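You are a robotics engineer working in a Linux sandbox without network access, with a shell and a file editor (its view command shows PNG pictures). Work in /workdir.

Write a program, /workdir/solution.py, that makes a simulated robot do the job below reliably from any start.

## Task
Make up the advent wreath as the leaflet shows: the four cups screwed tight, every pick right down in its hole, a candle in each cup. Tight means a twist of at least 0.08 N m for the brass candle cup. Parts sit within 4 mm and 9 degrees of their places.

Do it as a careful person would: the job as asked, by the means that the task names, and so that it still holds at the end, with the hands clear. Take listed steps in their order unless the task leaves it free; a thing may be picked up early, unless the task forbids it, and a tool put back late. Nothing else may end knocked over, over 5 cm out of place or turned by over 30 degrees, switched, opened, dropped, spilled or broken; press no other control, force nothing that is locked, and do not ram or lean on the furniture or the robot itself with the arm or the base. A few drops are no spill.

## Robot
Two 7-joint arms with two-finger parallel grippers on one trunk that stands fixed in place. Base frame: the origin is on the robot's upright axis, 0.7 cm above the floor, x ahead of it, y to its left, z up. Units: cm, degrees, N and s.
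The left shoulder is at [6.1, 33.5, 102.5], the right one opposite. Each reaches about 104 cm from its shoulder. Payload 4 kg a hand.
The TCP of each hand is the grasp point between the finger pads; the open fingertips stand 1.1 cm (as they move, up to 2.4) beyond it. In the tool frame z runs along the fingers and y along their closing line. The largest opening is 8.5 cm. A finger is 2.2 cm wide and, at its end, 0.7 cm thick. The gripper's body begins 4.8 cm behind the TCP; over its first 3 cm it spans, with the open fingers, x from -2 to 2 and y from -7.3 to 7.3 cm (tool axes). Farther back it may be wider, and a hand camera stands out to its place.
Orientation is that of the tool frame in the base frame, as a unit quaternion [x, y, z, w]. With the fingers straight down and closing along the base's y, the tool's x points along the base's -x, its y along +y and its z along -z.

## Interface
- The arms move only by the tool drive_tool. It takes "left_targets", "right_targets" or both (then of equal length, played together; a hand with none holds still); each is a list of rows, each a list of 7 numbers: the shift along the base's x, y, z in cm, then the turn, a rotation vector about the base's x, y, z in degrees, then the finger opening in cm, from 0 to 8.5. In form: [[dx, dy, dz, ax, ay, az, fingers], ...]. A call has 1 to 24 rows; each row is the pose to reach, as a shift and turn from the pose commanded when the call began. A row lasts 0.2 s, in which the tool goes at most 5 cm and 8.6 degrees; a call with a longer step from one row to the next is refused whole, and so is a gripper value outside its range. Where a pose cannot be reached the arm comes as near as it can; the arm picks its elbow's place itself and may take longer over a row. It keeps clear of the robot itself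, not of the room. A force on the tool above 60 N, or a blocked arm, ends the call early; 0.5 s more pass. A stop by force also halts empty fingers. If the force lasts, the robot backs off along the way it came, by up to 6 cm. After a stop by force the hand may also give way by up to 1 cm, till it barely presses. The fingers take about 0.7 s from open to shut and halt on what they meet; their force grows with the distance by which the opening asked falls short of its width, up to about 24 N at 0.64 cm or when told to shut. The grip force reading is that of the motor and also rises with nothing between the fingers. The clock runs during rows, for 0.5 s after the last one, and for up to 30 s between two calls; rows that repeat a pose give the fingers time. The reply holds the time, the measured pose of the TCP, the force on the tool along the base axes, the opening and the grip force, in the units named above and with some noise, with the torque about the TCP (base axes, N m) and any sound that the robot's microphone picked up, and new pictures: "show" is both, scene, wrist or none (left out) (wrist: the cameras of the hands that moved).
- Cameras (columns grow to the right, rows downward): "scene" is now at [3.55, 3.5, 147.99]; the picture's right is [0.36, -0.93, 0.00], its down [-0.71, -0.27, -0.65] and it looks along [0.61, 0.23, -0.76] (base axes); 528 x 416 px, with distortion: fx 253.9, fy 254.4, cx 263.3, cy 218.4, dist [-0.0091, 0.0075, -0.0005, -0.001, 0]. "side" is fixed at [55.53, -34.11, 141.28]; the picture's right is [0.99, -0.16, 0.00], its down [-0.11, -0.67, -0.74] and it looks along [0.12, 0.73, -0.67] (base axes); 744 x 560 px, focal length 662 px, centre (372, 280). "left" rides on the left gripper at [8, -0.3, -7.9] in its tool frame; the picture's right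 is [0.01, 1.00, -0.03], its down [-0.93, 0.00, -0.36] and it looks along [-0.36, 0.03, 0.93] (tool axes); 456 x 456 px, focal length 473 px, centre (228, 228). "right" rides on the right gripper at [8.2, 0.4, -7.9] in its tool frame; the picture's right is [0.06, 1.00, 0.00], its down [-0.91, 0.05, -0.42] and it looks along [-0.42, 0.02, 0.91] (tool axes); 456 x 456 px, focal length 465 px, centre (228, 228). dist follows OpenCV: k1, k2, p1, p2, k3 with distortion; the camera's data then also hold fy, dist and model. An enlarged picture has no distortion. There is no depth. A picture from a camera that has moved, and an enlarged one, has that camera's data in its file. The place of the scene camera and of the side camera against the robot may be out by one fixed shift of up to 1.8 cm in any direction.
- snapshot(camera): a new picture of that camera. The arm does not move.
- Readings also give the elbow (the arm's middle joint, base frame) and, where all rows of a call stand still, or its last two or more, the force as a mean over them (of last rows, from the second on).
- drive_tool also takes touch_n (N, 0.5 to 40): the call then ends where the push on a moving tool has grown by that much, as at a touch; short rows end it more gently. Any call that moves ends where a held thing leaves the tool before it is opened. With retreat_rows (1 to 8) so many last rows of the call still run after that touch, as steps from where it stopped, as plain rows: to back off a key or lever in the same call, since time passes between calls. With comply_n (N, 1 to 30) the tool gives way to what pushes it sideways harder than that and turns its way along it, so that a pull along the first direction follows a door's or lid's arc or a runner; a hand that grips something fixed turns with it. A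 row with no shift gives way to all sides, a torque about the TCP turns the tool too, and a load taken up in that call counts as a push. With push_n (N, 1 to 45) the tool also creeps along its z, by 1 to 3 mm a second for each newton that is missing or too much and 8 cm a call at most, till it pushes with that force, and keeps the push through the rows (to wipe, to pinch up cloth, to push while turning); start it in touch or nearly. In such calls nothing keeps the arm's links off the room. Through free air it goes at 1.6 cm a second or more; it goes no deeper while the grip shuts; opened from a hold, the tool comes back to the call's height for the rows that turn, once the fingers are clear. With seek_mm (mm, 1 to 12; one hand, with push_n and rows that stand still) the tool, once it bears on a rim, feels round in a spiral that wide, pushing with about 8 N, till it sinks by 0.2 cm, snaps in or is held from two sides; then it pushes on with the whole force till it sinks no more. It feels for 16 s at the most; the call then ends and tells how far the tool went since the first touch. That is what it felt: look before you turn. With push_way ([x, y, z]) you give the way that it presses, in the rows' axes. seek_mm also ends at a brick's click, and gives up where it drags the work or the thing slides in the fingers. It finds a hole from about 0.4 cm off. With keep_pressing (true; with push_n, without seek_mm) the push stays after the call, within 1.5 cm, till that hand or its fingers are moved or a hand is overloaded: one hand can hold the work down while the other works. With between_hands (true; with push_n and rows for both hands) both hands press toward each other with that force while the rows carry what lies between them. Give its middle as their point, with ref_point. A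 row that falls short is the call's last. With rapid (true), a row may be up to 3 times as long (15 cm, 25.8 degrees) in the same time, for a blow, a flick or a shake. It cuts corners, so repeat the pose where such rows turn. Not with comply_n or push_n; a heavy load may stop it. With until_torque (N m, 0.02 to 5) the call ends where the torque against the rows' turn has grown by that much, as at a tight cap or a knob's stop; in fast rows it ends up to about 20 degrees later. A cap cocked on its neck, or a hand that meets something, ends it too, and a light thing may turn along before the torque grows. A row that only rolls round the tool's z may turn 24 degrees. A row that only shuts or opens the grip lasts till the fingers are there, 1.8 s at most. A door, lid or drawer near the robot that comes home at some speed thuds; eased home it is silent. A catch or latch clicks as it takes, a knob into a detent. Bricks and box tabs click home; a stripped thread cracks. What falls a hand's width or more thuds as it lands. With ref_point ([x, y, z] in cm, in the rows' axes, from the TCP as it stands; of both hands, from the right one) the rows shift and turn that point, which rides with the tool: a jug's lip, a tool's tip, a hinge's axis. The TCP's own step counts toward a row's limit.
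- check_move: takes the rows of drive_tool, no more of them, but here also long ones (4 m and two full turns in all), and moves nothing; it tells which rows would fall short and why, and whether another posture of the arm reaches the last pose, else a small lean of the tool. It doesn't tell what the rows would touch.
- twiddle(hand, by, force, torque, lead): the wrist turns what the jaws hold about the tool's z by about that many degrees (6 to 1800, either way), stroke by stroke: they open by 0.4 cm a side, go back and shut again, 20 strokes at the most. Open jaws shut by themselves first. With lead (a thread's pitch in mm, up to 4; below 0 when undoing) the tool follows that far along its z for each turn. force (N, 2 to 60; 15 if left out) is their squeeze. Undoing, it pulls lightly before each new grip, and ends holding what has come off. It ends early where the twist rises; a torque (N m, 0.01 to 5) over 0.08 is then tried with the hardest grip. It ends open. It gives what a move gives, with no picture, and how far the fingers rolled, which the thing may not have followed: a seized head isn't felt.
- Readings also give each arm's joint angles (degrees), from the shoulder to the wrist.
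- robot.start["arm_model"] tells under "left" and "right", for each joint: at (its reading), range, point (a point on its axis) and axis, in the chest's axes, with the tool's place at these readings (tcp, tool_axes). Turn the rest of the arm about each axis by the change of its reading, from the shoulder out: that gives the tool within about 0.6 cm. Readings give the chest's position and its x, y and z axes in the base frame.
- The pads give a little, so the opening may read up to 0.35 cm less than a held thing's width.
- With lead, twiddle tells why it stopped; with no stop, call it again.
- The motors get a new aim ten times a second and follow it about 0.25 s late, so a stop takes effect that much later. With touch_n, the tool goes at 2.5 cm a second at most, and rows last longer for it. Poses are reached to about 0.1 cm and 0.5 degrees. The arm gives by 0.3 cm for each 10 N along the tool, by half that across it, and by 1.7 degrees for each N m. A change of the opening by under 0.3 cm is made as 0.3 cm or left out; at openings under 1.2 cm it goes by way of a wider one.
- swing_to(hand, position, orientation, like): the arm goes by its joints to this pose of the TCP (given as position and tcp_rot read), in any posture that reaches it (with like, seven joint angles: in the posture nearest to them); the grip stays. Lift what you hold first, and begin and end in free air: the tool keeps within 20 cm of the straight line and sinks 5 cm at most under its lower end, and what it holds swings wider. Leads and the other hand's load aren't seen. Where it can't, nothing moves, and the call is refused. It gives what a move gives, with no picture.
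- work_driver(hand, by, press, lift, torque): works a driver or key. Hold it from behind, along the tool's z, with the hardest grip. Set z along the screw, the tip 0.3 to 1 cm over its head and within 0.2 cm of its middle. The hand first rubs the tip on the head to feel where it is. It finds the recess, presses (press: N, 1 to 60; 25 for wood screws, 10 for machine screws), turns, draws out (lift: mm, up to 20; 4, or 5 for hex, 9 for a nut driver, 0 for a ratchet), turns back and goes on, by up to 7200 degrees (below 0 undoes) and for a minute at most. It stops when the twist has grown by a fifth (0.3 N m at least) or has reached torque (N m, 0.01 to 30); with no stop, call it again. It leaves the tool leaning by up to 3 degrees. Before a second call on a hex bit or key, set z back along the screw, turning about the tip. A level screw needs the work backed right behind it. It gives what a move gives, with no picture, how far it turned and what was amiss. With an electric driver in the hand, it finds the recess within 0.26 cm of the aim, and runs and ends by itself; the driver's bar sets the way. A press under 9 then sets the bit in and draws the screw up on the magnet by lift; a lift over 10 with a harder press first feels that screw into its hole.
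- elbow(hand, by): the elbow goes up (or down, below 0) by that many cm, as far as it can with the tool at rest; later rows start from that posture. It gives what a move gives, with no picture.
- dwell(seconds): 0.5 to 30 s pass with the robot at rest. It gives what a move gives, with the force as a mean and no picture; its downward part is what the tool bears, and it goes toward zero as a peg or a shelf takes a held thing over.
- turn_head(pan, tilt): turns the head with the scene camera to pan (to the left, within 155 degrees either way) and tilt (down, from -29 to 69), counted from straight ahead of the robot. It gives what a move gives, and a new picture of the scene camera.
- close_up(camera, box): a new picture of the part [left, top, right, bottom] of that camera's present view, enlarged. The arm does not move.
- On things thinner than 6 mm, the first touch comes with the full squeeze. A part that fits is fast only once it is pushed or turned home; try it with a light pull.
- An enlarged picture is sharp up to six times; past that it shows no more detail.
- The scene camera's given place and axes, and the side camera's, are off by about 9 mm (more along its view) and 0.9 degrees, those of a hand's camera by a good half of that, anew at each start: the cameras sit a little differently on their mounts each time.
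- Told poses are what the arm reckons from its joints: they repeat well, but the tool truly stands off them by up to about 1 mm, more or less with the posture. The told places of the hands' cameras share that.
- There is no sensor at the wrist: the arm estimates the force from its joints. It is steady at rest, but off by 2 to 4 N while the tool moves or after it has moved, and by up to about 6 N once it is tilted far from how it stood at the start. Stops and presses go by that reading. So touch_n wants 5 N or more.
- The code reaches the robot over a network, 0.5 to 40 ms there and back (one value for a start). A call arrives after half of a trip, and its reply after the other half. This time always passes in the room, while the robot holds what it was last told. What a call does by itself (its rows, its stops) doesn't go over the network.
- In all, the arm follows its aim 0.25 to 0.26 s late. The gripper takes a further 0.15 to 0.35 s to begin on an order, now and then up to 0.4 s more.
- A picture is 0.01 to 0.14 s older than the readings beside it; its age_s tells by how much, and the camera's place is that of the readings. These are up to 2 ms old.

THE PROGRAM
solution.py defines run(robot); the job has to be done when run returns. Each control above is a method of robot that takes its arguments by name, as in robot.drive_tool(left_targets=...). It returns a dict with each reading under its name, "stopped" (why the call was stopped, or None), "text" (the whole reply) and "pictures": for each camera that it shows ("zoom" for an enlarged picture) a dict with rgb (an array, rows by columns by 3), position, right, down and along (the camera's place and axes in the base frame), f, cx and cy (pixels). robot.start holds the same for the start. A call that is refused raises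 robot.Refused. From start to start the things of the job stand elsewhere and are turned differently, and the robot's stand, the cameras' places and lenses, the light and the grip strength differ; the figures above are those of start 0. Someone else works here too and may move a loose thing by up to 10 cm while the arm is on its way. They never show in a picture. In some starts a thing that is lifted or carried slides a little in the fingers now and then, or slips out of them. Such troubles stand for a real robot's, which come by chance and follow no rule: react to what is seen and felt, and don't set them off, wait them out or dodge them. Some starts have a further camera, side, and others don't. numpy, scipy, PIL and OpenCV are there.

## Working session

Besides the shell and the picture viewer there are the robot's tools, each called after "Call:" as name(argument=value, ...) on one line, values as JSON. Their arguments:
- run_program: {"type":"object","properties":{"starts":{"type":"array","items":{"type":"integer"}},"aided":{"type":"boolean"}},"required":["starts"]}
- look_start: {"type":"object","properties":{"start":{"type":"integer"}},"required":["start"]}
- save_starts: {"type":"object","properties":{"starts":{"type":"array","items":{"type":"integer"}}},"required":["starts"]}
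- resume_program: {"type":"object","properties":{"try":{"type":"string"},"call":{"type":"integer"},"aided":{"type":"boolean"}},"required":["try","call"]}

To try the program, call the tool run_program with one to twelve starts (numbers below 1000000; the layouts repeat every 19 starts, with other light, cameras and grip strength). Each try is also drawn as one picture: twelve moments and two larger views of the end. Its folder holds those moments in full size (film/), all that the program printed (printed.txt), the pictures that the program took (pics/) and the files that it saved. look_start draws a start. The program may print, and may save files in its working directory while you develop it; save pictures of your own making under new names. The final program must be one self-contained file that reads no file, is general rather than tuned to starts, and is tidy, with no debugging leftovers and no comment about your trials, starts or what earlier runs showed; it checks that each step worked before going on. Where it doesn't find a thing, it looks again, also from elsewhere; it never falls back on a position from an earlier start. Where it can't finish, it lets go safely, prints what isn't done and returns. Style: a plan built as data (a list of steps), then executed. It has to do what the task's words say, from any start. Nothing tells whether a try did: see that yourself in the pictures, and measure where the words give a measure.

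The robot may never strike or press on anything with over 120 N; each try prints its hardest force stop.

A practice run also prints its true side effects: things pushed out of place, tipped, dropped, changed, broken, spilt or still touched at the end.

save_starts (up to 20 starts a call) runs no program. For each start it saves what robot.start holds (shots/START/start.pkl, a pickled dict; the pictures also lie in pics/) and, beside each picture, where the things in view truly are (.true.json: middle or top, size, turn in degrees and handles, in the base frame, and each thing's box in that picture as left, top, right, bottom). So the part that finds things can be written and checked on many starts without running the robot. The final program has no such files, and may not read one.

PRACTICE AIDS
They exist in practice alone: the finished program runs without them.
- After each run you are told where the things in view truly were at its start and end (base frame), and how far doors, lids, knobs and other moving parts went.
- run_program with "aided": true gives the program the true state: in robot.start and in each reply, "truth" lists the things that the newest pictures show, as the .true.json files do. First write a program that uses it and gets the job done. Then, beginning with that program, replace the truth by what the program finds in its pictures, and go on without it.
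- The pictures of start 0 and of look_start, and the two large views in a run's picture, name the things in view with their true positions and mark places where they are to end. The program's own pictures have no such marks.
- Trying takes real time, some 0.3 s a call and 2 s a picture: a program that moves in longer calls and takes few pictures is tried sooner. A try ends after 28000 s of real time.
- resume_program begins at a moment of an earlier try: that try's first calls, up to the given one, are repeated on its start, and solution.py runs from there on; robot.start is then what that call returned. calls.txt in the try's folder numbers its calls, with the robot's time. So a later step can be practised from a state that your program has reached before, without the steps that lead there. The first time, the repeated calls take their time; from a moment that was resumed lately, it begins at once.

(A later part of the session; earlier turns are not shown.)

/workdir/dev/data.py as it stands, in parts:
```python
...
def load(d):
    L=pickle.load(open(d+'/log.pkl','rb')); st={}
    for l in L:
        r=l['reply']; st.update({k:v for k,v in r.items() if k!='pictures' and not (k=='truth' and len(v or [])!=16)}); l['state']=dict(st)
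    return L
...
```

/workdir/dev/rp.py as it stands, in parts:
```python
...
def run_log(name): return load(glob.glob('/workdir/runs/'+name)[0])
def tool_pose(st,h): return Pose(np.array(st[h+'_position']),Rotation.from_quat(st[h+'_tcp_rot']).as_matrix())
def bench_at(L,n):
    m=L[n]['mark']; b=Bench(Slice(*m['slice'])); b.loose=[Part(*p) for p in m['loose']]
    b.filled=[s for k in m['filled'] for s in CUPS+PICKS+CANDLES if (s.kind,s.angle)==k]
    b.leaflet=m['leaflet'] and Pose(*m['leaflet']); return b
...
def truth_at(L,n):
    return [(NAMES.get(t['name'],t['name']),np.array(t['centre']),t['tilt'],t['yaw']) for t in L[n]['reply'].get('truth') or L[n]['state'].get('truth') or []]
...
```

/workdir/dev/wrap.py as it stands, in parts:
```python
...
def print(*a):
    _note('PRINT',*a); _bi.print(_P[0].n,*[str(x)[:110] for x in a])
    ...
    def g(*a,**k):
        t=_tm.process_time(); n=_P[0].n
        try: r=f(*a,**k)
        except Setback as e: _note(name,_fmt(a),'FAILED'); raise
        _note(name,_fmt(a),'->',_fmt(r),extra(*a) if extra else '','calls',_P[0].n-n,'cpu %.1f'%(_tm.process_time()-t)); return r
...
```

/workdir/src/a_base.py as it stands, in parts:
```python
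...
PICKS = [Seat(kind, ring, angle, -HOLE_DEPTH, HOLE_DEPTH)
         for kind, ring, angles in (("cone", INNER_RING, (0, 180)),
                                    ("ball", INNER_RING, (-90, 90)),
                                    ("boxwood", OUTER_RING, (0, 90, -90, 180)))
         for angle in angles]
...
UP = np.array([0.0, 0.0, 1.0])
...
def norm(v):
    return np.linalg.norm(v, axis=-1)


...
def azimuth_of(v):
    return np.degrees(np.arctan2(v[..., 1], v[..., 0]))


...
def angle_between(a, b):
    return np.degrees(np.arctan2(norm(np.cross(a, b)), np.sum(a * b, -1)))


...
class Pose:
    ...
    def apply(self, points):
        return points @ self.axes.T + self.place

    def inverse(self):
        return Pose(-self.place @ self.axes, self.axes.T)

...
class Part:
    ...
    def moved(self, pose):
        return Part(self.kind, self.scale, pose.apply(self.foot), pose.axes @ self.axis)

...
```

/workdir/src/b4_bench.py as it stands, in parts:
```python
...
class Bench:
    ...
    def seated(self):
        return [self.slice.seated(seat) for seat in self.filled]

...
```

Call:
run_program(starts=[2,4,5,6,7,8,9,11,13,17], aided=true)

```text
start 2: the program ran to its end; ended at 1531 s after 843 calls; force stops 0; side effects: none; picture: runs/014_start2/film.png
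truly, at the start (base frame, cm): large birch slice middle [62.7, -3.1, 76.1], turned -24.0 degrees; tall red candle middle [37.2, 6.4, 79.5], turned 149.0 degrees; tall red candle middle [40.0, 13.2, 79.5], turned -18.0 degrees; tall red candle middle [42.9, 20.0, 79.5], turned -162.0 degrees; tall red candle middle [45.7, 26.8, 79.5], turned 136.0 degrees; silver ball pick middle [41.8, 0.5, 76.6], turned 150.0 degrees; boxwood pick middle [72.6, -26.7, 76.6], turned -17.0 degrees; frosted cone pick middle [46.0, 6.6, 76.9], turned -5.0 degrees; boxwood pick middle [77.1, -19.7, 76.6], turned 50.0 degrees; silver ball pick middle [53.6, 12.4, 76.0], turned 24.0 degrees; boxwood pick middle [81.5, -12.8, 76.6], turned -103.0 degrees; frosted cone pick middle [54.4, 18.7, 76.9], turned -178.0 degrees; boxwood pick middle [85.9, -5.9, 76.6], turned -87.0 degrees; brass candle cup middle [45.5, -8.1, 74.8], turned -2.0 degrees; brass candle cup middle [50.1, -12.6, 74.8], turned 74.0 degrees; brass candle cup middle [57.3, -18.2, 74.8], turned -90.0 degrees
truly, at the end (base frame, cm): large birch slice middle [62.6, -3.2, 76.1], turned -23.0 degrees; tall red candle middle [70.1, -0.2, 85.4], turned 129.0 degrees; tall red candle middle [59.7, 4.3, 85.4], turned -19.0 degrees; tall red candle middle [65.6, -10.6, 85.4], turned 158.0 degrees; tall red candle middle [55.2, -6.2, 85.4], turned 105.0 degrees; silver ball pick middle [65.6, -4.5, 79.1], turned 170.0 degrees; boxwood pick middle [66.1, 4.9, 79.1], turned 3.0 degrees; frosted cone pick middle [63.9, -0.2, 79.5], turned -7.0 degrees; boxwood pick middle [54.5, 0.3, 79.1], turned 40.0 degrees; silver ball pick middle [59.6, -1.9, 79.1], turned 24.0 degrees; boxwood pick middle [70.8, -6.8, 79.1], turned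 -102.0 degrees; frosted cone pick middle [61.4, -6.2, 79.5], turned 162.0 degrees; boxwood pick middle [59.2, -11.3, 79.1], turned -67.0 degrees; brass candle cup middle [70.1, -0.2, 80.1], turned -170.0 degrees; brass candle cup middle [59.7, 4.2, 80.1], turned -83.0 degrees; brass candle cup middle [65.6, -10.7, 80.1], turned 104.0 degrees
47 place: the cup is no longer where it was
603 place: the cone is no longer where it was
843 The wreath is made up.
real 1444 cpu 61

start 4: the program ran to its end; ended at 1158 s after 585 calls; force stops 0; side effects: none; picture: runs/014_start4/film.png
truly, at the start (base frame, cm): large birch slice middle [69.9, 7.2, 76.3], turned -67.0 degrees; tall red candle middle [64.2, 33.5, 79.3], turned 32.0 degrees; tall red candle middle [70.8, 34.2, 79.3], turned -148.0 degrees; tall red candle middle [77.4, 34.9, 79.3], turned 94.0 degrees; tall red candle middle [84.0, 35.6, 79.3], turned -7.0 degrees; silver ball pick middle [58.5, 20.6, 76.7], turned 66.0 degrees; boxwood pick middle [57.6, -16.9, 76.7], turned 25.0 degrees; frosted cone pick middle [64.8, 22.5, 77.0], turned 81.0 degrees; boxwood pick middle [64.7, -15.0, 76.7], turned 5.0 degrees; silver ball pick middle [71.2, 24.4, 76.7], turned -77.0 degrees; boxwood pick middle [71.8, -13.0, 76.7], turned 153.0 degrees; frosted cone pick middle [77.5, 26.3, 77.0], turned -136.0 degrees; boxwood pick middle [78.9, -11.1, 76.7], turned 119.0 degrees; brass candle cup middle [52.0, 16.2, 75.0], turned -94.0 degrees; brass candle cup middle [53.7, 5.2, 75.0], turned -104.0 degrees; brass candle cup middle [54.8, -3.6, 75.0], turned 4.0 degrees
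truly, at the end (base frame, cm): large birch slice middle [69.8, 7.5, 76.3], turned -73.0 degrees; tall red candle middle [76.2, 4.2, 84.6], turned 12.0 degrees; tall red candle middle [73.2, 13.9, 84.6], turned -167.0 degrees; tall red candle middle [66.5, 1.2, 84.6], turned 64.0 degrees; tall red candle middle [63.4, 10.9, 84.6], turned -27.0 degrees; silver ball pick middle [70.8, 4.7, 79.0], turned 36.0 degrees; boxwood pick middle [77.4, 9.9, 79.0], turned 38.0 degrees; frosted cone pick middle [72.6, 8.4, 79.3], turned 51.0 degrees; boxwood pick middle [67.5, 15.1, 79.0], turned -6.0 degrees; silver ball pick middle [69.0, 10.3, 79.0], turned -47.0 degrees; boxwood pick middle [72.3, 0.0, 79.0], turned 153.0 degrees; frosted cone pick middle [67.1, 6.7, 79.3], turned -150.0 degrees; boxwood pick middle [62.3, 5.1, 79.0], turned 130.0 degrees; brass candle cup middle [73.2, 13.9, 79.8], turned 20.0 degrees; brass candle cup middle [76.2, 4.2, 79.8], turned 18.0 degrees; brass candle cup middle [66.5, 1.2, 79.8], turned 126.0 degrees
585 The wreath is made up.
real 1083 cpu 60

start 5: the program ran to its end; ended at 1260 s after 625 calls; force stops 0; side effects: none; picture: runs/014_start5/film.png
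truly, at the start (base frame, cm): large birch slice middle [69.1, -6.7, 76.5], turned -95.0 degrees; tall red candle middle [57.0, 17.5, 79.7], turned 83.0 degrees; tall red candle middle [63.4, 20.2, 79.7], turned -34.0 degrees; tall red candle middle [69.7, 22.9, 79.7], turned -122.0 degrees; tall red candle middle [76.1, 25.6, 79.7], turned -105.0 degrees; silver ball pick middle [58.7, 11.2, 77.0], turned -61.0 degrees; boxwood pick middle [57.2, -28.4, 77.0], turned 75.0 degrees; frosted cone pick middle [65.5, 12.5, 77.3], turned -47.0 degrees; boxwood pick middle [64.7, -26.7, 77.0], turned 20.0 degrees; silver ball pick middle [74.5, 9.5, 76.4], turned -139.0 degrees; boxwood pick middle [72.2, -25.0, 77.0], turned 53.0 degrees; frosted cone pick middle [79.0, 15.2, 77.3], turned -50.0 degrees; boxwood pick middle [79.7, -23.3, 77.0], turned 121.0 degrees; brass candle cup middle [51.5, 3.7, 75.3], turned -81.0 degrees; brass candle cup middle [54.8, -6.3, 75.3], turned -94.0 degrees; brass candle cup middle [52.7, -16.4, 75.3], turned 158.0 degrees
truly, at the end (base frame, cm): large birch slice middle [69.1, -6.7, 76.5], turned -97.0 degrees; tall red candle middle [73.7, -12.6, 85.2], turned 62.0 degrees; tall red candle middle [75.0, -2.0, 85.2], turned -54.0 degrees; tall red candle middle [63.2, -11.3, 85.2], turned -152.0 degrees; tall red candle middle [64.5, -0.8, 85.2], turned -125.0 degrees; silver ball pick middle [68.7, -9.7, 79.4], turned -120.0 degrees; boxwood pick middle [77.2, -7.6, 79.4], turned 96.0 degrees; frosted cone pick middle [72.1, -7.0, 79.7], turned -76.0 degrees; boxwood pick middle [70.0, 1.6, 79.4], turned 60.0 degrees; silver ball pick middle [69.4, -3.6, 79.4], turned -129.0 degrees; boxwood pick middle [68.1, -14.9, 79.4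], turned 123.0 degrees; frosted cone pick middle [66.0, -6.3, 79.7], turned -70.0 degrees; boxwood pick middle [60.8, -5.7, 79.4], turned 129.0 degrees; brass candle cup middle [73.7, -12.6, 80.2], turned -135.0 degrees; brass candle cup middle [63.2, -11.3, 80.2], turned -137.0 degrees; brass candle cup middle [74.9, -2.0, 80.2], turned 125.0 degrees
625 The wreath is made up.
real 1134 cpu 54

start 6: the program ran to its end; ended at 1153 s after 587 calls; force stops 0; side effects: none; picture: runs/014_start6/film.png
truly, at the start (base frame, cm): large birch slice middle [64.3, 2.2, 76.9], turned -24.0 degrees; tall red candle middle [30.9, 12.2, 80.1], turned -75.0 degrees; tall red candle middle [35.5, 17.4, 80.1], turned 42.0 degrees; tall red candle middle [40.0, 22.5, 80.1], turned 146.0 degrees; tall red candle middle [44.6, 27.7, 80.1], turned -4.0 degrees; silver ball pick middle [37.3, 4.9, 76.8], turned 149.0 degrees; boxwood pick middle [69.1, -21.4, 77.4], turned -108.0 degrees; frosted cone pick middle [43.5, 10.8, 77.6], turned 34.0 degrees; boxwood pick middle [73.6, -15.2, 77.4], turned -4.0 degrees; silver ball pick middle [46.4, 17.0, 77.4], turned 98.0 degrees; boxwood pick middle [78.0, -8.9, 77.4], turned 96.0 degrees; frosted cone pick middle [49.2, 23.3, 77.6], turned -73.0 degrees; boxwood pick middle [82.5, -2.7, 77.4], turned -44.0 degrees; brass candle cup middle [43.4, -2.9, 75.6], turned -151.0 degrees; brass candle cup middle [49.1, 4.7, 75.6], turned -77.0 degrees; brass candle cup middle [52.7, -9.6, 75.6], turned -12.0 degrees
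truly, at the end (base frame, cm): large birch slice middle [64.4, 2.2, 76.9], turned -24.0 degrees; tall red candle middle [71.4, 4.9, 85.6], turned -106.0 degrees; tall red candle middle [61.9, 9.2, 85.6], turned 53.0 degrees; tall red candle middle [67.1, -4.7, 85.6], turned 116.0 degrees; tall red candle middle [57.5, -0.4, 85.6], turned -24.0 degrees; silver ball pick middle [67.2, 1.0, 79.7], turned 169.0 degrees; boxwood pick middle [67.8, 9.7, 79.7], turned -87.0 degrees; frosted cone pick middle [65.7, 5.0, 80.0], turned 34.0 degrees; boxwood pick middle [56.9, 5.6, 79.7], turned -44.0 degrees; silver ball pick middle [61.7, 3.5, 79.7], turned 98.0 degrees; boxwood pick middle [72.0, -1.2, 79.7], turned 94.0 degrees; frosted cone pick middle [63.2, -0.6, 80.0], turned -95.0 degrees; boxwood pick middle [61.1, -5.3, 79.7], turned -14.0 degrees; brass candle cup middle [71.4, 4.9, 80.6], turned -149.0 degrees; brass candle cup middle [61.8, 9.2, 80.6], turned -85.0 degrees; brass candle cup middle [67.1, -4.8, 80.6], turned -30.0 degrees
587 The wreath is made up.
real 1463 cpu 52

start 7: the program ran to its end; ended at 1258 s after 503 calls; force stops 0; side effects: none; picture: runs/014_start7/film.png
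truly, at the start (base frame, cm): large birch slice middle [72.3, 2.3, 75.8], turned 24.0 degrees; tall red candle middle [56.1, 29.8, 78.8], turned -123.0 degrees; tall red candle middle [62.5, 29.0, 78.8], turned -73.0 degrees; tall red candle middle [68.9, 28.1, 78.8], turned -19.0 degrees; tall red candle middle [75.3, 27.3, 78.8], turned 169.0 degrees; silver ball pick middle [55.7, 20.9, 76.2], turned 74.0 degrees; boxwood pick middle [59.4, -21.7, 76.2], turned -46.0 degrees; frosted cone pick middle [62.1, 19.8, 76.5], turned -167.0 degrees; boxwood pick middle [66.7, -21.6, 76.2], turned 174.0 degrees; silver ball pick middle [68.5, 18.7, 76.2], turned 168.0 degrees; boxwood pick middle [73.9, -21.5, 76.2], turned 151.0 degrees; frosted cone pick middle [74.9, 17.6, 76.5], turned -14.0 degrees; boxwood pick middle [81.1, -21.3, 76.2], turned 72.0 degrees; brass candle cup middle [55.3, 9.4, 74.6], turned -87.0 degrees; brass candle cup middle [57.8, 1.2, 74.6], turned -114.0 degrees; brass candle cup middle [55.8, -3.8, 74.6], turned -82.0 degrees
truly, at the end (base frame, cm): large birch slice middle [72.4, 5.2, 75.8], turned -15.0 degrees; tall red candle middle [56.1, 29.8, 78.8], turned -123.0 degrees; tall red candle middle [62.5, 29.0, 78.8], turned -73.0 degrees; tall red candle middle [68.9, 28.1, 78.8], turned -19.0 degrees; tall red candle middle [75.3, 27.3, 78.8], turned 169.0 degrees; silver ball pick middle [71.6, 2.4, 78.5], turned 74.0 degrees; boxwood pick middle [59.4, -21.7, 76.2], turned -46.0 degrees; frosted cone pick middle [75.1, 4.5, 78.7], turned -177.0 degrees; boxwood pick middle [66.7, -21.6, 76.2], turned 174.0 degrees; silver ball pick middle [68.4, 18.7, 76.2], turned 168.0 degrees; boxwood pick middle [73.9, -21.5, 76.2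], turned 151.0 degrees; frosted cone pick middle [69.6, 5.9, 78.7], turned -119.0 degrees; boxwood pick middle [81.1, -21.3, 76.2], turned 72.0 degrees; brass candle cup middle [78.5, 8.7, 79.3], turned 72.0 degrees; brass candle cup middle [68.8, 11.3, 79.3], turned 65.0 degrees; brass candle cup middle [75.9, -0.9, 79.3], turned 42.0 degrees
314 place: the cup has been moved
446 place: there is no way to grip the ball
456 place: there is no way to grip the ball
465 place: there is no way to grip the ball
474 place: there is no way to grip the ball
483 place: there is no way to grip the ball
492 place: there is no way to grip the ball
501 place: there is no way to grip the ball
503 Not done: place the ball at 90 degrees
503 Not done: place the boxwood at 0 degrees
503 Not done: place the boxwood at 90 degrees
503 Not done: place the boxwood at -90 degrees
503 Not done: place the boxwood at 180 degrees
503 Not done: place the candle at -45 degrees
503 Not done: place the candle at 45 degrees
503 Not done: place the candle at -135 degrees
503 Not done: place the candle at 135 degrees
503 Not done: check_wreath
real 1295 cpu 318

start 8: the program ran to its end; ended at 1072 s after 545 calls; force stops 0; side effects: none; picture: runs/014_start8/film.png
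truly, at the start (base frame, cm): large birch slice middle [65.8, 0.8, 76.9], turned -40.0 degrees; tall red candle middle [31.8, 4.2, 80.2], turned -96.0 degrees; tall red candle middle [36.0, 10.1, 80.2], turned 169.0 degrees; tall red candle middle [40.1, 16.0, 80.2], turned 155.0 degrees; tall red candle middle [44.3, 21.8, 80.2], turned -10.0 degrees; silver ball pick middle [42.4, 1.2, 77.4], turned 178.0 degrees; boxwood pick middle [70.3, -23.9, 77.4], turned 141.0 degrees; frosted cone pick middle [46.3, 7.3, 77.7], turned -150.0 degrees; boxwood pick middle [75.4, -17.7, 77.4], turned 71.0 degrees; silver ball pick middle [50.2, 13.3, 77.4], turned -169.0 degrees; boxwood pick middle [80.4, -11.4, 77.4], turned 163.0 degrees; frosted cone pick middle [54.1, 19.4, 77.7], turned 177.0 degrees; boxwood pick middle [85.5, -5.2, 77.4], turned -65.0 degrees; brass candle cup middle [42.3, -5.3, 75.6], turned 45.0 degrees; brass candle cup middle [50.3, -10.9, 75.6], turned -124.0 degrees; brass candle cup middle [57.9, -14.6, 75.6], turned 155.0 degrees
truly, at the end (base frame, cm): large birch slice middle [65.8, 0.8, 76.9], turned -41.0 degrees; tall red candle middle [65.2, 8.6, 86.0], turned -66.0 degrees; tall red candle middle [73.6, 1.4, 86.0], turned 139.0 degrees; tall red candle middle [66.4, -7.0, 86.0], turned 115.0 degrees; tall red candle middle [58.1, 0.2, 86.0], turned -21.0 degrees; silver ball pick middle [68.2, -1.3, 79.9], turned 178.0 degrees; boxwood pick middle [71.4, 7.4, 79.9], turned 142.0 degrees; frosted cone pick middle [67.9, 3.2, 80.2], turned -146.0 degrees; boxwood pick middle [59.3, 6.4, 79.9], turned 155.0 degrees; silver ball pick middle [63.4, 2.8, 79.9], turned 172.0 degrees; boxwood pick middle [72.4, -4.8, 79.9], turned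 144.0 degrees; frosted cone pick middle [63.8, -1.6, 80.2], turned 170.0 degrees; boxwood pick middle [60.2, -5.8, 79.9], turned -46.0 degrees; brass candle cup middle [73.6, 1.4, 80.8], turned -133.0 degrees; brass candle cup middle [65.2, 8.6, 80.8], turned 62.0 degrees; brass candle cup middle [66.4, -7.0, 80.8], turned -42.0 degrees
545 The wreath is made up.
real 971 cpu 55

start 9: the program ran to its end; ended at 1204 s after 634 calls; force stops 0; side effects: none; picture: runs/014_start9/film.png
truly, at the start (base frame, cm): large birch slice middle [72.8, 24.0, 77.8], turned -87.0 degrees; tall red candle middle [53.7, 45.0, 81.1], turned 89.0 degrees; tall red candle middle [60.1, 48.4, 81.1], turned -100.0 degrees; tall red candle middle [66.5, 51.7, 81.1], turned 79.0 degrees; tall red candle middle [72.9, 55.1, 81.1], turned 31.0 degrees; silver ball pick middle [56.7, 36.5, 78.3], turned -130.0 degrees; boxwood pick middle [63.8, 3.0, 78.3], turned -147.0 degrees; frosted cone pick middle [63.2, 39.7, 78.6], turned 8.0 degrees; boxwood pick middle [71.6, 5.0, 78.3], turned -145.0 degrees; silver ball pick middle [69.7, 42.9, 78.3], turned 64.0 degrees; boxwood pick middle [79.4, 7.1, 78.3], turned -88.0 degrees; frosted cone pick middle [76.2, 46.1, 78.6], turned 139.0 degrees; boxwood pick middle [87.2, 9.1, 78.3], turned 110.0 degrees; brass candle cup middle [53.1, 31.1, 76.5], turned -54.0 degrees; brass candle cup middle [53.1, 23.3, 76.5], turned 57.0 degrees; brass candle cup middle [57.2, 16.6, 76.5], turned 60.0 degrees
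truly, at the end (base frame, cm): large birch slice middle [72.5, 24.0, 77.8], turned -88.0 degrees; tall red candle middle [78.2, 18.6, 86.9], turned 68.0 degrees; tall red candle middle [77.9, 29.7, 86.9], turned -120.0 degrees; tall red candle middle [67.1, 18.2, 86.9], turned 49.0 degrees; tall red candle middle [66.8, 29.3, 86.9], turned 10.0 degrees; silver ball pick middle [72.6, 20.8, 80.8], turned -140.0 degrees; boxwood pick middle [81.2, 24.2, 80.8], turned -147.0 degrees; frosted cone pick middle [75.7, 24.1, 81.1], turned -13.0 degrees; boxwood pick middle [72.2, 32.7, 80.8], turned -75.0 degrees; silver ball pick middle [72.4, 27.1, 80.8], turned 53.0 degrees; boxwood pick middle [72.7, 15.3, 80.8], turned -108.0 degrees; frosted cone pick middle [69.3, 23.9, 81.1], turned 109.0 degrees; boxwood pick middle [63.8, 23.7, 80.8], turned 121.0 degrees; brass candle cup middle [66.8, 29.3, 81.7], turned -33.0 degrees; brass candle cup middle [67.1, 18.2, 81.7], turned 94.0 degrees; brass candle cup middle [77.9, 29.7, 81.7], turned 134.0 degrees
48 place: the cup has been moved
634 The wreath is made up.
real 1104 cpu 57

start 11: the program ran to its end; ended at 1535 s after 815 calls; force stops 0; side effects: none; picture: runs/014_start11/film.png
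truly, at the start (base frame, cm): large birch slice middle [75.9, 14.9, 76.6], turned -88.0 degrees; tall red candle middle [53.2, 42.9, 79.9], turned -133.0 degrees; tall red candle middle [60.4, 42.6, 79.9], turned 56.0 degrees; tall red candle middle [67.7, 42.2, 79.9], turned -90.0 degrees; tall red candle middle [74.9, 41.9, 79.9], turned 98.0 degrees; silver ball pick middle [54.1, 30.9, 77.0], turned 29.0 degrees; boxwood pick middle [64.0, -7.8, 77.0], turned -38.0 degrees; frosted cone pick middle [61.3, 31.4, 77.3], turned -155.0 degrees; boxwood pick middle [71.8, -5.7, 77.0], turned -152.0 degrees; silver ball pick middle [68.6, 31.9, 77.0], turned 85.0 degrees; boxwood pick middle [79.6, -3.5, 77.0], turned -14.0 degrees; frosted cone pick middle [75.8, 32.4, 77.3], turned 141.0 degrees; boxwood pick middle [87.4, -1.4, 77.0], turned -108.0 degrees; brass candle cup middle [54.2, 23.1, 75.2], turned -165.0 degrees; brass candle cup middle [56.8, 14.9, 75.2], turned -84.0 degrees; brass candle cup middle [56.7, 8.1, 75.2], turned 97.0 degrees
truly, at the end (base frame, cm): large birch slice middle [75.5, 14.9, 76.6], turned -89.0 degrees; tall red candle middle [81.3, 9.4, 85.7], turned -163.0 degrees; tall red candle middle [81.1, 20.5, 85.7], turned 35.0 degrees; tall red candle middle [70.1, 9.2, 85.7], turned -120.0 degrees; tall red candle middle [70.0, 20.3, 85.7], turned 78.0 degrees; silver ball pick middle [75.6, 11.7, 79.5], turned 29.0 degrees; boxwood pick middle [84.2, 15.0, 79.5], turned -28.0 degrees; frosted cone pick middle [78.8, 14.9, 79.8], turned -166.0 degrees; boxwood pick middle [75.4, 23.6, 79.5], turned 179.0 degrees; silver ball pick middle [75.5, 18.1, 79.5], turned 84.0 degrees; boxwood pick middle [75.7, 6.1, 79.5], turned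 -34.0 degrees; frosted cone pick middle [72.3, 14.8, 79.8], turned 122.0 degrees; boxwood pick middle [66.8, 14.8, 79.5], turned -99.0 degrees; brass candle cup middle [70.0, 9.2, 80.4], turned -84.0 degrees; brass candle cup middle [81.0, 20.5, 80.4], turned 15.0 degrees; brass candle cup middle [81.2, 9.4, 80.4], turned -166.0 degrees
498 place: the cup at 135 degrees does not go in
730 place: the left hand fell short (out of reach)
815 The wreath is made up.
real 1399 cpu 64

start 13: the program ran to its end; ended at 1277 s after 707 calls; force stops 0; side effects: none; picture: runs/014_start13/film.png
truly, at the start (base frame, cm): large birch slice middle [67.1, -11.0, 77.0], turned -98.0 degrees; tall red candle middle [59.6, 19.2, 80.0], turned -137.0 degrees; tall red candle middle [66.2, 18.6, 80.0], turned -133.0 degrees; tall red candle middle [72.7, 18.0, 80.0], turned -82.0 degrees; tall red candle middle [79.3, 17.3, 80.0], turned -177.0 degrees; silver ball pick middle [60.3, 8.8, 77.4], turned 24.0 degrees; boxwood pick middle [50.6, -29.8, 77.4], turned -90.0 degrees; frosted cone pick middle [66.8, 8.1, 77.7], turned -5.0 degrees; boxwood pick middle [57.9, -30.8, 77.4], turned -161.0 degrees; silver ball pick middle [73.4, 7.3, 77.4], turned -123.0 degrees; boxwood pick middle [65.2, -31.7, 77.4], turned -52.0 degrees; frosted cone pick middle [79.9, 6.6, 77.7], turned -114.0 degrees; boxwood pick middle [72.4, -32.7, 77.4], turned 130.0 degrees; brass candle cup middle [53.5, 7.2, 75.7], turned -146.0 degrees; brass candle cup middle [53.1, -0.2, 75.7], turned -109.0 degrees; brass candle cup middle [53.2, -8.0, 75.7], turned 65.0 degrees
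truly, at the end (base frame, cm): large birch slice middle [67.3, -11.0, 77.0], turned -106.0 degrees; tall red candle middle [59.6, 19.2, 80.0], turned -137.0 degrees; tall red candle middle [66.2, 18.6, 80.0], turned -133.0 degrees; tall red candle middle [72.7, 18.0, 80.0], turned -82.0 degrees; tall red candle middle [79.3, 17.3, 80.0], turned -177.0 degrees; silver ball pick middle [60.3, 8.8, 77.4], turned 24.0 degrees; boxwood pick middle [50.6, -29.8, 77.4], turned -90.0 degrees; frosted cone pick middle [66.8, 8.1, 77.7], turned -5.0 degrees; boxwood pick middle [57.9, -30.8, 77.4], turned -161.0 degrees; silver ball pick middle [73.4, 7.3, 77.4], turned -123.0 degrees; boxwood pick middle [65.2, -31.7, 77.4], turned -52.0 degrees; frosted cone pick middle [79.9, 6.6, 77.7], turned -114.0 degrees; boxwood pick middle [72.4, -32.7, 77.4], turned 130.0 degrees; brass candle cup middle [61.0, -14.5, 80.5], turned -92.0 degrees; brass candle cup middle [70.7, -17.2, 80.5], turned -74.0 degrees; brass candle cup middle [73.5, -7.5, 80.5], turned 123.0 degrees
49 place: the cup has been moved
306 place: the cup at 135 degrees does not look right
483 place: the cup at 135 degrees does not go in
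497 place: there is no way to grip the cup
506 place: there is no way to grip the cup
515 place: there is no way to grip the cup
524 place: there is no way to grip the cup
701 place: the cup at 135 degrees does not go in
707 Not done: place the cup at 135 degrees
707 Not done: tighten the cup at 135 degrees
707 Not done: place the cone at 0 degrees
707 Not done: place the cone at 180 degrees
707 Not done: place the ball at -90 degrees
707 Not done: place the ball at 90 degrees
707 Not done: place the boxwood at 0 degrees
707 Not done: place the boxwood at 90 degrees
707 Not done: place the boxwood at -90 degrees
707 Not done: place the boxwood at 180 degrees
707 Not done: place the candle at -45 degrees
707 Not done: place the candle at 45 degrees
707 Not done: place the candle at -135 degrees
707 Not done: place the candle at 135 degrees
707 Not done: check_wreath
real 1253 cpu 60

start 17: the program ran to its end; ended at 1667 s after 871 calls; force stops 0; side effects: none; picture: runs/014_start17/film.png
truly, at the start (base frame, cm): large birch slice middle [68.8, -1.1, 77.6], turned -25.0 degrees; tall red candle middle [43.7, 13.9, 80.8], turned 134.0 degrees; tall red candle middle [45.7, 20.6, 80.8], turned -102.0 degrees; tall red candle middle [47.7, 27.2, 80.8], turned 29.0 degrees; tall red candle middle [49.7, 33.8, 80.8], turned -178.0 degrees; silver ball pick middle [46.3, 3.8, 78.1], turned -1.0 degrees; boxwood pick middle [72.3, -23.3, 78.1], turned 42.0 degrees; frosted cone pick middle [50.0, 9.6, 78.4], turned -166.0 degrees; boxwood pick middle [78.3, -18.4, 78.1], turned 162.0 degrees; silver ball pick middle [57.7, 11.5, 77.5], turned 152.0 degrees; boxwood pick middle [84.3, -13.5, 78.1], turned -105.0 degrees; frosted cone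 pick middle [57.4, 21.4, 78.4], turned -73.0 degrees; boxwood pick middle [90.3, -8.7, 78.1], turned 26.0 degrees; brass candle cup middle [50.7, -4.8, 76.3], turned -39.0 degrees; brass candle cup middle [54.5, -9.6, 76.3], turned -39.0 degrees; brass candle cup middle [59.9, -13.9, 76.3], turned -33.0 degrees
truly, at the end (base frame, cm): large birch slice middle [68.7, -1.0, 77.6], turned -27.0 degrees; tall red candle middle [75.9, 1.3, 86.4], turned 144.0 degrees; tall red candle middle [66.4, 6.2, 86.4], turned -102.0 degrees; tall red candle middle [61.5, -3.3, 86.4], turned 8.0 degrees; tall red candle middle [71.1, -8.2, 86.4], turned 152.0 degrees; silver ball pick middle [71.5, -2.4, 80.4], turned 9.0 degrees; boxwood pick middle [72.6, 6.4, 80.4], turned 63.0 degrees; frosted cone pick middle [70.2, 1.7, 80.7], turned -166.0 degrees; boxwood pick middle [61.4, 2.8, 80.4], turned 152.0 degrees; silver ball pick middle [66.0, 0.4, 80.4], turned 172.0 degrees; boxwood pick middle [64.9, -8.4, 80.4], turned 135.0 degrees; frosted cone pick middle [67.3, -3.8, 80.7], turned -95.0 degrees; boxwood pick middle [76.2, -4.9, 80.4], turned 7.0 degrees; brass candle cup middle [75.9, 1.3, 81.3], turned 22.0 degrees; brass candle cup middle [66.5, 6.2, 81.3], turned 36.0 degrees; brass candle cup middle [71.0, -8.2, 81.3], turned 21.0 degrees
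242 place: the cup at -135 degrees does not look right
255 place: the fingers did not close on the cup
282 place: the cup at -135 degrees does not look right
708 place: the boxwood at -90 degrees does not go in
816 place: the right hand fell short (out of reach)
826 place: the right hand fell short (out of reach)
871 The wreath is made up.
real 1501 cpu 81
```

```bash
cd /workdir/dev && python3 ti.py '014*' 7 | cut -c1-330; cat > tt.py <<'E'
from rp import *
for d in sorted(glob.glob('/workdir/runs/'+sys.argv[1])):
    L=load(d); cur=[]; out=[]
    for n,l in enumerate(L+[dict(stack=[],args={})]):
        if 'run_down' in l['stack']: cur.append(n)
        elif cur:
            h=L[cur[0]]['mark']['arm']; tot=cup=best=0; lastmove=0
            def st(k):
                P=tool_pose(L[k]['state'],h); T=truth_at(L,k); c=[t for t in T if t[0]=='cup' and norm((t[1]-P.place)[:2])<2.5]; s=[t for t in T if 'slice' in t[0]]
                return azimuth_of(P.axes[:,1]),(c[0][3]-s[0][3] if c and s else None),(s[0][3] if s else 0),angle_between(P.axes[:,2],-UP)
            for k in cur+[cur[-1]+1]:
                a,b=st(k-1),st(k); dh=(a[0]-b[0]+20)%360-20 if 'turn_to' in L[k]['stack'] else 0; tot+=dh
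                if a[1] is not None and b[1] is not None:
                    cup+=(a[1]-b[1]+30)%360-30
                    if cup>best+3: lastmove=tot
                    best=max(best,cup)
            out.append('[%d t%.0f n%d hand%.0f cup%.0f/%.0f sl%.0f tz%.2f]'%(cur[0],st(cur[0])[3],len(cur),tot,best,cup-best,st(cur[-1])[2]-st(cur[0]-1)[2],L[cur[-1]]['state'][h+'_wrist_torque'][2])); cur=[]
    print(d[-7:],' '.join(out))
E
python3 tt.py '014*'
```

```text
014_start11 340 the cup at 135 degrees tilt 0 in-hand err []
    (-0.04 -0.01 0.23) (0.11 -0.05 0.31) (-0.01 0.06 0.14) (-0.11 0.04 -0.13) (-0.07 -0.13 0.29) (0.15 0.04 0.29) (-0.02 0.19 0.28) (0.08 -0.18 0.31) (-0.15 0.01 -0.11) (0.20 -0.13 0.31) (0.10 0.14 0.32) (-0.22 0.11 -0.10) (0.40 -0.06 0.36) (0.07 0.56 0.33) (0.17 -0.22 0.35) (0.38 -0.44 0.37)
014_start11 cup1 cup1 cup1 cup80 cup1 con1 con1 bal1 bal1 box1 box1 box1 box2 can1 can1 can1 can1
014_start13 325 the cup at 135 degrees tilt 5 in-hand err []
    (0.06 0.05 0.36) (-0.18 -0.17 0.12) (0.10 0.12 0.36) (-0.11 -0.18 0.13) (-0.14 0.07 0.29) (0.10 -0.06 0.32) (-0.11 -0.11 0.11) (-0.05 0.08 0.35) (0.03 -0.17 0.18) (0.22 0.16 0.33) (-0.04 -0.14 0.17) (0.22 0.12 0.34) (0.35 -0.00 0.30) (-0.32 0.41 0.07) (-0.40 -0.07 -0.06) (0.27 -0.34 0.19)
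014_start13 543 the cup at 135 degrees tilt 20 in-hand err []
    (0.07 0.05 0.05) (0.01 0.03 0.05) (0.04 -0.04 0.07) (-0.12 -0.05 0.10) (-0.11 0.13 0.04) (0.03 -0.09 0.07) (0.07 0.11 -0.01) (0.01 -0.04 0.09) (-0.16 -0.20 0.12) (0.13 -0.11 0.16) (0.18 0.08 0.28) (-0.18 0.08 0.07) (-0.12 0.01 0.07) (-0.24 -0.00 0.17) (0.26 -0.01 0.22) (0.48 0.20 0.49)
014_start13 cup1 cup1 cup1 cup1 cup80 cup80
014_start17 550 the boxwood at -90 degrees tilt 20 in-hand err [(array([ 0.17, -0.08, -0.23]), 4)]
    (0.01 0.02 0.30) (-0.11 -0.13 0.28) (0.13 0.06 0.29) (-0.08 0.02 0.29) (0.15 -0.05 0.30) (0.07 -0.13 0.31) (0.03 0.18 0.24) (-0.26 -0.02 0.31) (-0.04 0.14 0.25) (0.24 0.10 0.25) (-0.09 -0.18 0.27) (-0.16 0.09 0.28) (-0.53 -0.42 -0.46) (-0.79 -0.39 -0.46) (0.68 0.12 -0.46) (-0.32 -0.14 -0.47)
014_start17 cup1 cup2 cup1 cup1 cup1 cup2 con1 con1 bal1 bal1 box1 box1 box80 box1 box4 can1 can1 can1 can1
/014_start2 283 the cup at -135 degrees tilt 5 in-hand err [(array([-0.03, -0.05, -0.23]), 4)]
    (0.05 -0.08 -0.18) (-0.06 0.12 0.27) (-0.10 -0.13 -0.20) (0.14 -0.06 -0.13) (-0.04 0.21 0.34) (0.12 0.11 0.32) (-0.06 -0.12 -0.13) (-0.12 0.09 0.33) (0.01 0.03 0.31) (-0.10 -0.12 -0.13) (-0.31 0.04 0.32) (0.23 0.04 0.32) (-0.13 -0.34 0.23) (-0.50 -0.35 0.22) (-0.28 0.13 0.21) (0.21 -0.21 -0.25)
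/014_start2 cup1 cup1 cup80 cup1 con5 con1 bal1 bal1 box1 box1 box1 box2 can1 can1 can1 can1
/014_start4 cup6 cup3 cup1 cup1 con1 con1 bal1 bal5 box1 box1 box2 box1 can1 can1 can1 can2
/014_start5 cup1 cup2 cup1 cup1 con3 con1 bal1 bal2 box1 box1 box1 box1 can1 can1 can1 can1
/014_start6 cup1 cup1 cup1 cup1 con1 con1 bal1 bal1 box1 box1 box1 box1 can1 can1 can1 can1
/014_start7 cup1 cup1 cup1 cup3 con1 con1 bal1
/014_start8 cup1 cup1 cup1 cup1 con1 con1 bal1 bal1 box1 box1 box1 box1 can1 can1 can1 can1
/014_start9 cup1 cup1 cup1 cup1 con1 con1 bal1 bal1 box1 box1 box1 box1 can1 can1 can1 can1
start11 [85 t25 n84 hand1004 cup990/0 sl0 tz0.65] [197 t30 n65 hand1004 cup990/0 sl-1 tz0.49] [290 t0 n33 hand1014 cup991/0 sl0 tz0.70] [534 t0 n34 hand1008 cup0/0 sl-1 tz0.62]
start13 [82 t0 n41 hand1053 cup1009/0 sl-3 tz0.15] [153 t20 n62 hand1043 cup1009/0 sl-3 tz0.18] [244 t0 n39 hand1042 cup1009/0 sl-1 tz0.24]
start17 [67 t30 n85 hand1043 cup1035/-1 sl-1 tz0.27] [183 t0 n35 hand1039 cup1022/0 sl-1 tz0.33] [312 t15 n46 hand1025 cup1022/0 sl-1 tz0.40] [389 t0 n35 hand1038 cup0/0 sl0 tz0.35]
_start2 [78 t15 n78 hand1263 cup1246/0 sl1 tz0.60] [186 t0 n79 hand1275 cup1240/0 sl0 tz0.12] [453 t0 n51 hand1288 cup1247/0 sl0 tz0.20] [533 t0 n63 hand1282 cup0/0 sl0 tz0.44]
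_start4 [77 t25 n65 hand999 cup966/0 sl-3 tz0.19] [174 t10 n38 hand951 cup968/-1 sl-1 tz0.51] [240 t5 n35 hand969 cup962/0 sl-1 tz0.36] [304 t0 n42 hand989 cup0/0 sl-1 tz0.58]
_start5 [68 t20 n65 hand1107 cup1113/0 sl-1 tz0.45] [163 t25 n77 hand1127 cup1113/0 sl0 tz0.34] [269 t0 n44 hand1114 cup1113/-1 sl-1 tz0.65] [342 t0 n49 hand1131 cup0/0 sl0 tz0.45]
_start6 [67 t20 n66 hand1117 cup1098/0 sl0 tz0.51] [162 t0 n48 hand1125 cup1098/0 sl0 tz0.69] [239 t0 n49 hand1122 cup1099/0 sl0 tz0.62] [317 t0 n44 hand1110 cup0/0 sl0 tz0.56]
_start7 [69 t30 n83 hand944 cup911/-1 sl-19 tz0.40] [180 t25 n53 hand934 cup911/-1 sl-14 tz0.48] [261 t5 n44 hand947 cup0/0 sl-4 tz0.54] [351 t0 n34 hand934 cup911/0 sl-1 tz0.51]
_start8 [75 t20 n52 hand929 cup918/-1 sl0 tz0.03] [156 t0 n30 hand940 cup919/0 sl0 tz0.17] [216 t0 n43 hand944 cup918/0 sl0 tz0.51] [288 t0 n31 hand928 cup0/0 sl-1 tz0.31]
_start9 [80 t25 n85 hand1114 cup0/0 sl-2 tz0.53] [193 t15 n73 hand1092 cup1048/0 sl0 tz0.05] [295 t0 n40 hand1074 cup1048/0 sl0 tz0.03] [364 t0 n48 hand1069 cup1046/0 sl0 tz0.19]
```

```bash
cd /workdir/dev && cat > t1.py <<'E'
from rp import *
L=run_log('014_start17'); h=L[550]['mark']['arm']; ld=Part(*L[550]['mark']['load']); b=bench_at(L,550); g=b.slice.seated(PICKS[6])
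print(tool_pose(L[550]['state'],h).axes[:,0])
print(' '.join('(%.2f %.2f %.2f %d)'%(*(ld.moved(tool_pose(L[k]['state'],h)).foot-g.foot-2*g.scale*UP),[t[2] for t in truth_at(L,k) if t[0]=='boxwood' and norm(t[1]-tool_pose(L[k]['state'],h).place)<5][0]) for k in range(550,708,4)))
# in-hand changes over all runs
for d in sorted(glob.glob('/workdir/runs/01[34]*')):
    L=load(d); prev=None
    for n,l in enumerate(L):
        m=l['mark']
        if not m.get('load') or l['name']!='drive_tool' : 
            if not m.get('load'): prev=None
            continue
        P=tool_pose(l['state'],m['arm']); T=[t for t in truth_at(L,n) if t[0]==m['load'][0] and norm(t[1]-P.place)<4]
        if not T or 'fingers' in l['stack']: continue
        cur=(P.inverse().apply(T[0][1]),T[0][2])
        if prev and (norm(cur[0]-prev[0])>.2 or abs(cur[1]-prev[1])>=3): print(d[-7:],n,m['load'][0],l['stack'][-4:-2],cur[0]-prev[0],prev[1],cur[1],'lean %.0f'%angle_between(P.axes[:,2],-UP))
        prev=cur
E
python3 t1.py; cd ..; awk '$1>=700 && $1<=745' runs/014_start17/notes.txt | grep -v relocate| cut -c1-170;  awk '$1>=222 && $1<=312' runs/014_start17/notes.txt | grep -v relocate| cut -c1-170;  awk '$1>=285 && $1<=545' runs/014_start13/notes.txt | grep -v -E "relocate|recover|FAILED"| cut -c1-170
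```

```text
[0.88 0.32 0.34]
(0.01 0.02 0.30 4) (0.13 0.06 0.29 5) (0.15 -0.05 0.30 6) (0.03 0.18 0.24 8) (-0.04 0.14 0.25 8) (-0.09 -0.18 0.27 10) (-0.02 -0.08 0.27 11) (0.31 0.02 0.27 11) (0.16 -0.17 0.26 12) (0.47 0.14 0.24 13) (-0.16 0.20 0.25 14) (-0.46 -0.20 0.24 14) (0.29 -0.13 0.24 15) (0.11 0.26 0.23 15) (-0.17 -0.35 0.22 16) (-0.11 -0.05 0.22 17) (0.45 -0.00 0.22 17) (-0.61 -0.10 0.23 17) (0.22 -0.31 0.23 17) (-0.39 -0.31 0.19 18) (-0.02 -0.41 0.18 18) (-0.39 -0.21 0.13 21) (-0.07 0.25 0.02 26) (0.31 0.18 -0.12 30) (-0.31 0.35 -0.14 30) (-0.15 -0.08 -0.13 31) (-0.21 -0.01 -0.22 33) (0.15 -0.37 -0.29 35) (-0.45 -0.06 -0.34 36) (0.13 -0.08 -0.34 36) (0.01 -0.24 -0.37 37) (-0.32 -0.47 -0.36 37) (0.13 0.06 -0.37 37) (0.73 0.24 -0.41 38) (-0.59 0.10 -0.41 38) (-0.11 0.50 -0.44 39) (-0.07 0.14 -0.46 39) (-0.20 0.09 -0.46 39) (-0.53 -0.42 -0.46 39) (0.68 0.12 -0.46 40)
start11 730 candle ['insert', 'travel'] [ 0.03 -0.01 -0.02] 0 25 lean 50
start11 731 candle ['recover', 'empty_hand'] [-0.02 -0.02  0.01] 25 30 lean 55
start11 732 candle ['put_down', 'travel'] [0.02 0.06 0.02] 30 0 lean 25
start17 276 cup ['place', 'insert'] [ 0.09 -0.07  0.03] 32 37 lean 40
start17 638 boxwood ['place', 'insert'] [-0.05 -0.03  0.03] 23 26 lean 20
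start17 642 boxwood ['place', 'insert'] [0.03 0.   0.01] 27 30 lean 20
start17 746 boxwood ['put_down', 'travel'] [-0.04  0.   -0.05] 180 92 lean 40
start17 759 boxwood ['sight_seat', 'travel'] [-0.04 -0.   -0.07] 90 3 lean 45
_start2 170 cup ['sight_seat', 'travel'] [-0.03  0.09  0.03] 6 0 lean 5
_start2 283 cup ['place', 'insert'] [-0.07  0.05  0.04] 4 0 lean 5
_start2 285 cup ['place', 'insert'] [ 0.    0.06 -0.05] 1 4 lean 5
_start2 287 cup ['place', 'insert'] [ 0.01 -0.02  0.02] 4 0 lean 5
_start2 288 cup ['place', 'insert'] [-0.    0.04 -0.01] 0 3 lean 5
_start2 289 cup ['place', 'insert'] [-0.05  0.02  0.08] 3 0 lean 5
 708 1346.8 insert ( the boxwood at -90 degrees ) FAILED
 708 1346.8 place ( the boxwood at -90 degrees) FAILED
 708 1346.8 PRINT place: the boxwood at -90 degrees does not go in
 713 1355.9 put_down ( [ 83.78 -13.41  80.44]l20@10c10) -> None  calls 4 cpu 0.0
 718 1366.4 recover () -> None  calls 10 cpu 1.5
 722 1372.6 inspect ( boxwood[90.47 -8.71 75.  ]) -> boxwood[90.33 -8.58 75.57]  calls 4 cpu 1.2
 727 1382.4 take ( boxwood[90.33 -8.58 75.57] [89.74 -8.92 80.31]l35@30c30) -> None right w 0.98 calls 5 cpu 0.1
 732 1392.7 insert ( the boxwood at -90 degrees ) -> None off [ 0.   -0.05  0.17] f [-1.3  1.   0.1] calls 3 cpu 0.0
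 736 1397.7 place ( the boxwood at -90 degrees) -> None  calls 18 cpu 2.9
 740 1403.3 inspect ( boxwood[ 89.86 -14.35  80.36]<172@-25) -> boxwood[ 90.34 -15.02  80.49]<173@76  calls 4 cpu 1.2
 740 1403.3 plan_regrip ( (left right) boxwood[ 90.34 -15.02  80.49]<173@76 boxwood[64.88 -8.32 77.68]) -> T(25.6 right [ 89.67 -14.17  77.75]l48@-28c-41 [54.58 -9.61 77.
 745 1423.4 take ( boxwood[ 90.34 -15.02  80.49]<173@76 [ 89.67 -14.17  77.75]l48@-28c-41) -> None right w 1.00 calls 5 cpu 0.1
 226  472.2 inspect ( cup[ 59.82 -13.64  75.  ]) -> cup[ 59.76 -13.85  74.54]  calls 4 cpu 1.0
 231  481.8 take ( cup[ 59.76 -13.85  74.54] [ 59.49 -13.95  78.39]l10@20c20) -> None right w 1.03 calls 5 cpu 0.1
 236  489.0 insert ( the cup at -135 degrees ) -> None off [-0.01 -0.01  0.51] f [-1.6 -1.4  1.1] calls 3 cpu 0.0
 242  495.1 place ( the cup at -135 degrees) FAILED
 242  495.1 PRINT place: the cup at -135 degrees does not look right
 247  504.2 recover () -> None  calls 5 cpu 1.6
 251  509.0 inspect ( cup[69.96 -7.15 81.93]<109@-117) -> cup[70.14 -7.51 82.65]<128@-129  calls 4 cpu 0.9
 251  509.0 plan_regrip ( (left right) cup[70.14 -7.51 82.65]<128@-129 cup[71.31 -8.05 79.66]) -> T(1.3 right [68.51 -9.5  82.63]l18@51c51 [ 59.28 -13.64  77.88]l5@180c0)
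 255  517.4 take ( cup[70.14 -7.51 82.65]<128@-129 [68.51 -9.5  82.63]l18@51c51) FAILED
 255  517.4 place ( the cup at -135 degrees) FAILED
 255  517.4 PRINT place: the fingers did not close on the cup
 262  529.4 recover () -> None  calls 7 cpu 1.0
 266  534.2 inspect ( cup[70.14 -7.51 82.65]<128@-129) -> cup[69.27 -8.47 80.02]  calls 4 cpu 0.9
 271  545.7 take ( cup[69.27 -8.47 80.02] [68.27 -8.84 83.87]l40@20c20) -> None right w 1.03 calls 5 cpu 0.1
 276  552.8 insert ( the cup at -135 degrees ) -> None off [0.09 0.04 0.57] f [-2.3  1.   1.7] calls 3 cpu 0.0
 282  559.2 place ( the cup at -135 degrees) FAILED
 282  559.2 PRINT place: the cup at -135 degrees does not look right
 287  567.8 recover () -> None  calls 5 cpu 1.1
 291  573.0 inspect ( cup[72.6  -7.61 79.66]) -> cup[72.54 -7.54 79.51]  calls 4 cpu 0.9
 296  583.0 take ( cup[72.54 -7.54 79.51] [72.27 -7.64 83.36]l10@20c20) -> None right w 1.03 calls 5 cpu 0.1
 301  590.2 insert ( the cup at -135 degrees ) -> None off [-0.01 -0.05  0.17] f [ 0.  -2.2  0.5] calls 3 cpu 0.0
 305  594.9 place ( the cup at -135 degrees) -> None  calls 18 cpu 1.8
 307  596.4 plan_strokes ( (left right) cup[71.29 -8.06 80.01]) -> S(right [71.3  -8.48 83.91]l15@91c91 sweep 140 turned 0)  calls 0 cpu 0.2
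 286  595.7 tighten ( the cup at -135 degrees) -> None  calls 50 cpu 1.0
 290  601.1 inspect ( cup[ 51.52 -23.03  74.46]) -> cup[ 51.33 -23.07  73.94]  calls 4 cpu 1.2
 295  611.0 take ( cup[ 51.33 -23.07  73.94] [ 51.33 -23.07  77.59]l0@10c10) -> None right w 1.02 calls 5 cpu 0.1
 300  618.6 insert ( the cup at 135 degrees ) -> None off [0.03 0.01 0.48] f [-0.1  1.   2.4] calls 3 cpu 0.0
 306  625.3 PRINT place: the cup at 135 degrees does not look right
 315  639.2 inspect ( cup[64.03 -5.11 81.33]<119@43) -> cup[65.02 -4.25 79.24]  calls 4 cpu 0.9
 320  649.0 take ( cup[65.02 -4.25 79.24] [64.9  -4.32 82.97]l5@30c30) -> None right w 1.01 calls 5 cpu 0.1
 483  898.9 PRINT place: the cup at 135 degrees does not go in
 488  908.4 put_down ( [65.03 -4.2  83.5 ]l5@29c30) -> None  calls 4 cpu 0.0
 497  925.6 inspect ( cup[65.01 -3.66 78.87]) -> cup[66.09 -4.11 81.84]<135@163  calls 4 cpu 0.9
 497  925.6 plan_regrip ( (left right) cup[66.09 -4.11 81.84]<135@163 cup[63.75 -4.83 78.87]) -> None  calls 0 cpu 3.3
 497  925.6 PRINT place: there is no way to grip the cup
 506  945.1 inspect ( cup[66.09 -4.11 81.84]<135@163) -> cup[66.06 -4.14 81.94]<137@162  calls 4 cpu 1.1
 506  945.1 plan_regrip ( (left right) cup[66.06 -4.14 81.94]<137@162 cup[63.79 -4.82 78.87]) -> None  calls 0 cpu 3.3
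 506  945.1 PRINT place: there is no way to grip the cup
 515  964.8 inspect ( cup[66.06 -4.14 81.94]<137@162) -> cup[66.02 -4.13 81.9 ]<138@162  calls 4 cpu 0.9
 515  964.8 plan_regrip ( (left right) cup[66.02 -4.13 81.9 ]<138@162 cup[63.78 -4.81 78.87]) -> None  calls 0 cpu 3.4
 515  964.8 PRINT place: there is no way to grip the cup
 524  984.4 inspect ( cup[66.02 -4.13 81.9 ]<138@162) -> cup[66.07 -4.15 81.92]<136@162  calls 4 cpu 0.9
 524  984.4 plan_regrip ( (left right) cup[66.07 -4.15 81.92]<136@162 cup[63.79 -4.83 78.87]) -> None  calls 0 cpu 3.2
 524  984.4 PRINT place: there is no way to grip the cup
 533 1004.1 inspect ( cup[66.07 -4.15 81.92]<136@162) -> cup[65.13 -3.82 79.43]  calls 4 cpu 0.9
 538 1015.0 take ( cup[65.13 -3.82 79.43] [64.64 -4.1  83.31]l20@30c30) -> None right w 1.04 calls 5 cpu 0.1
```

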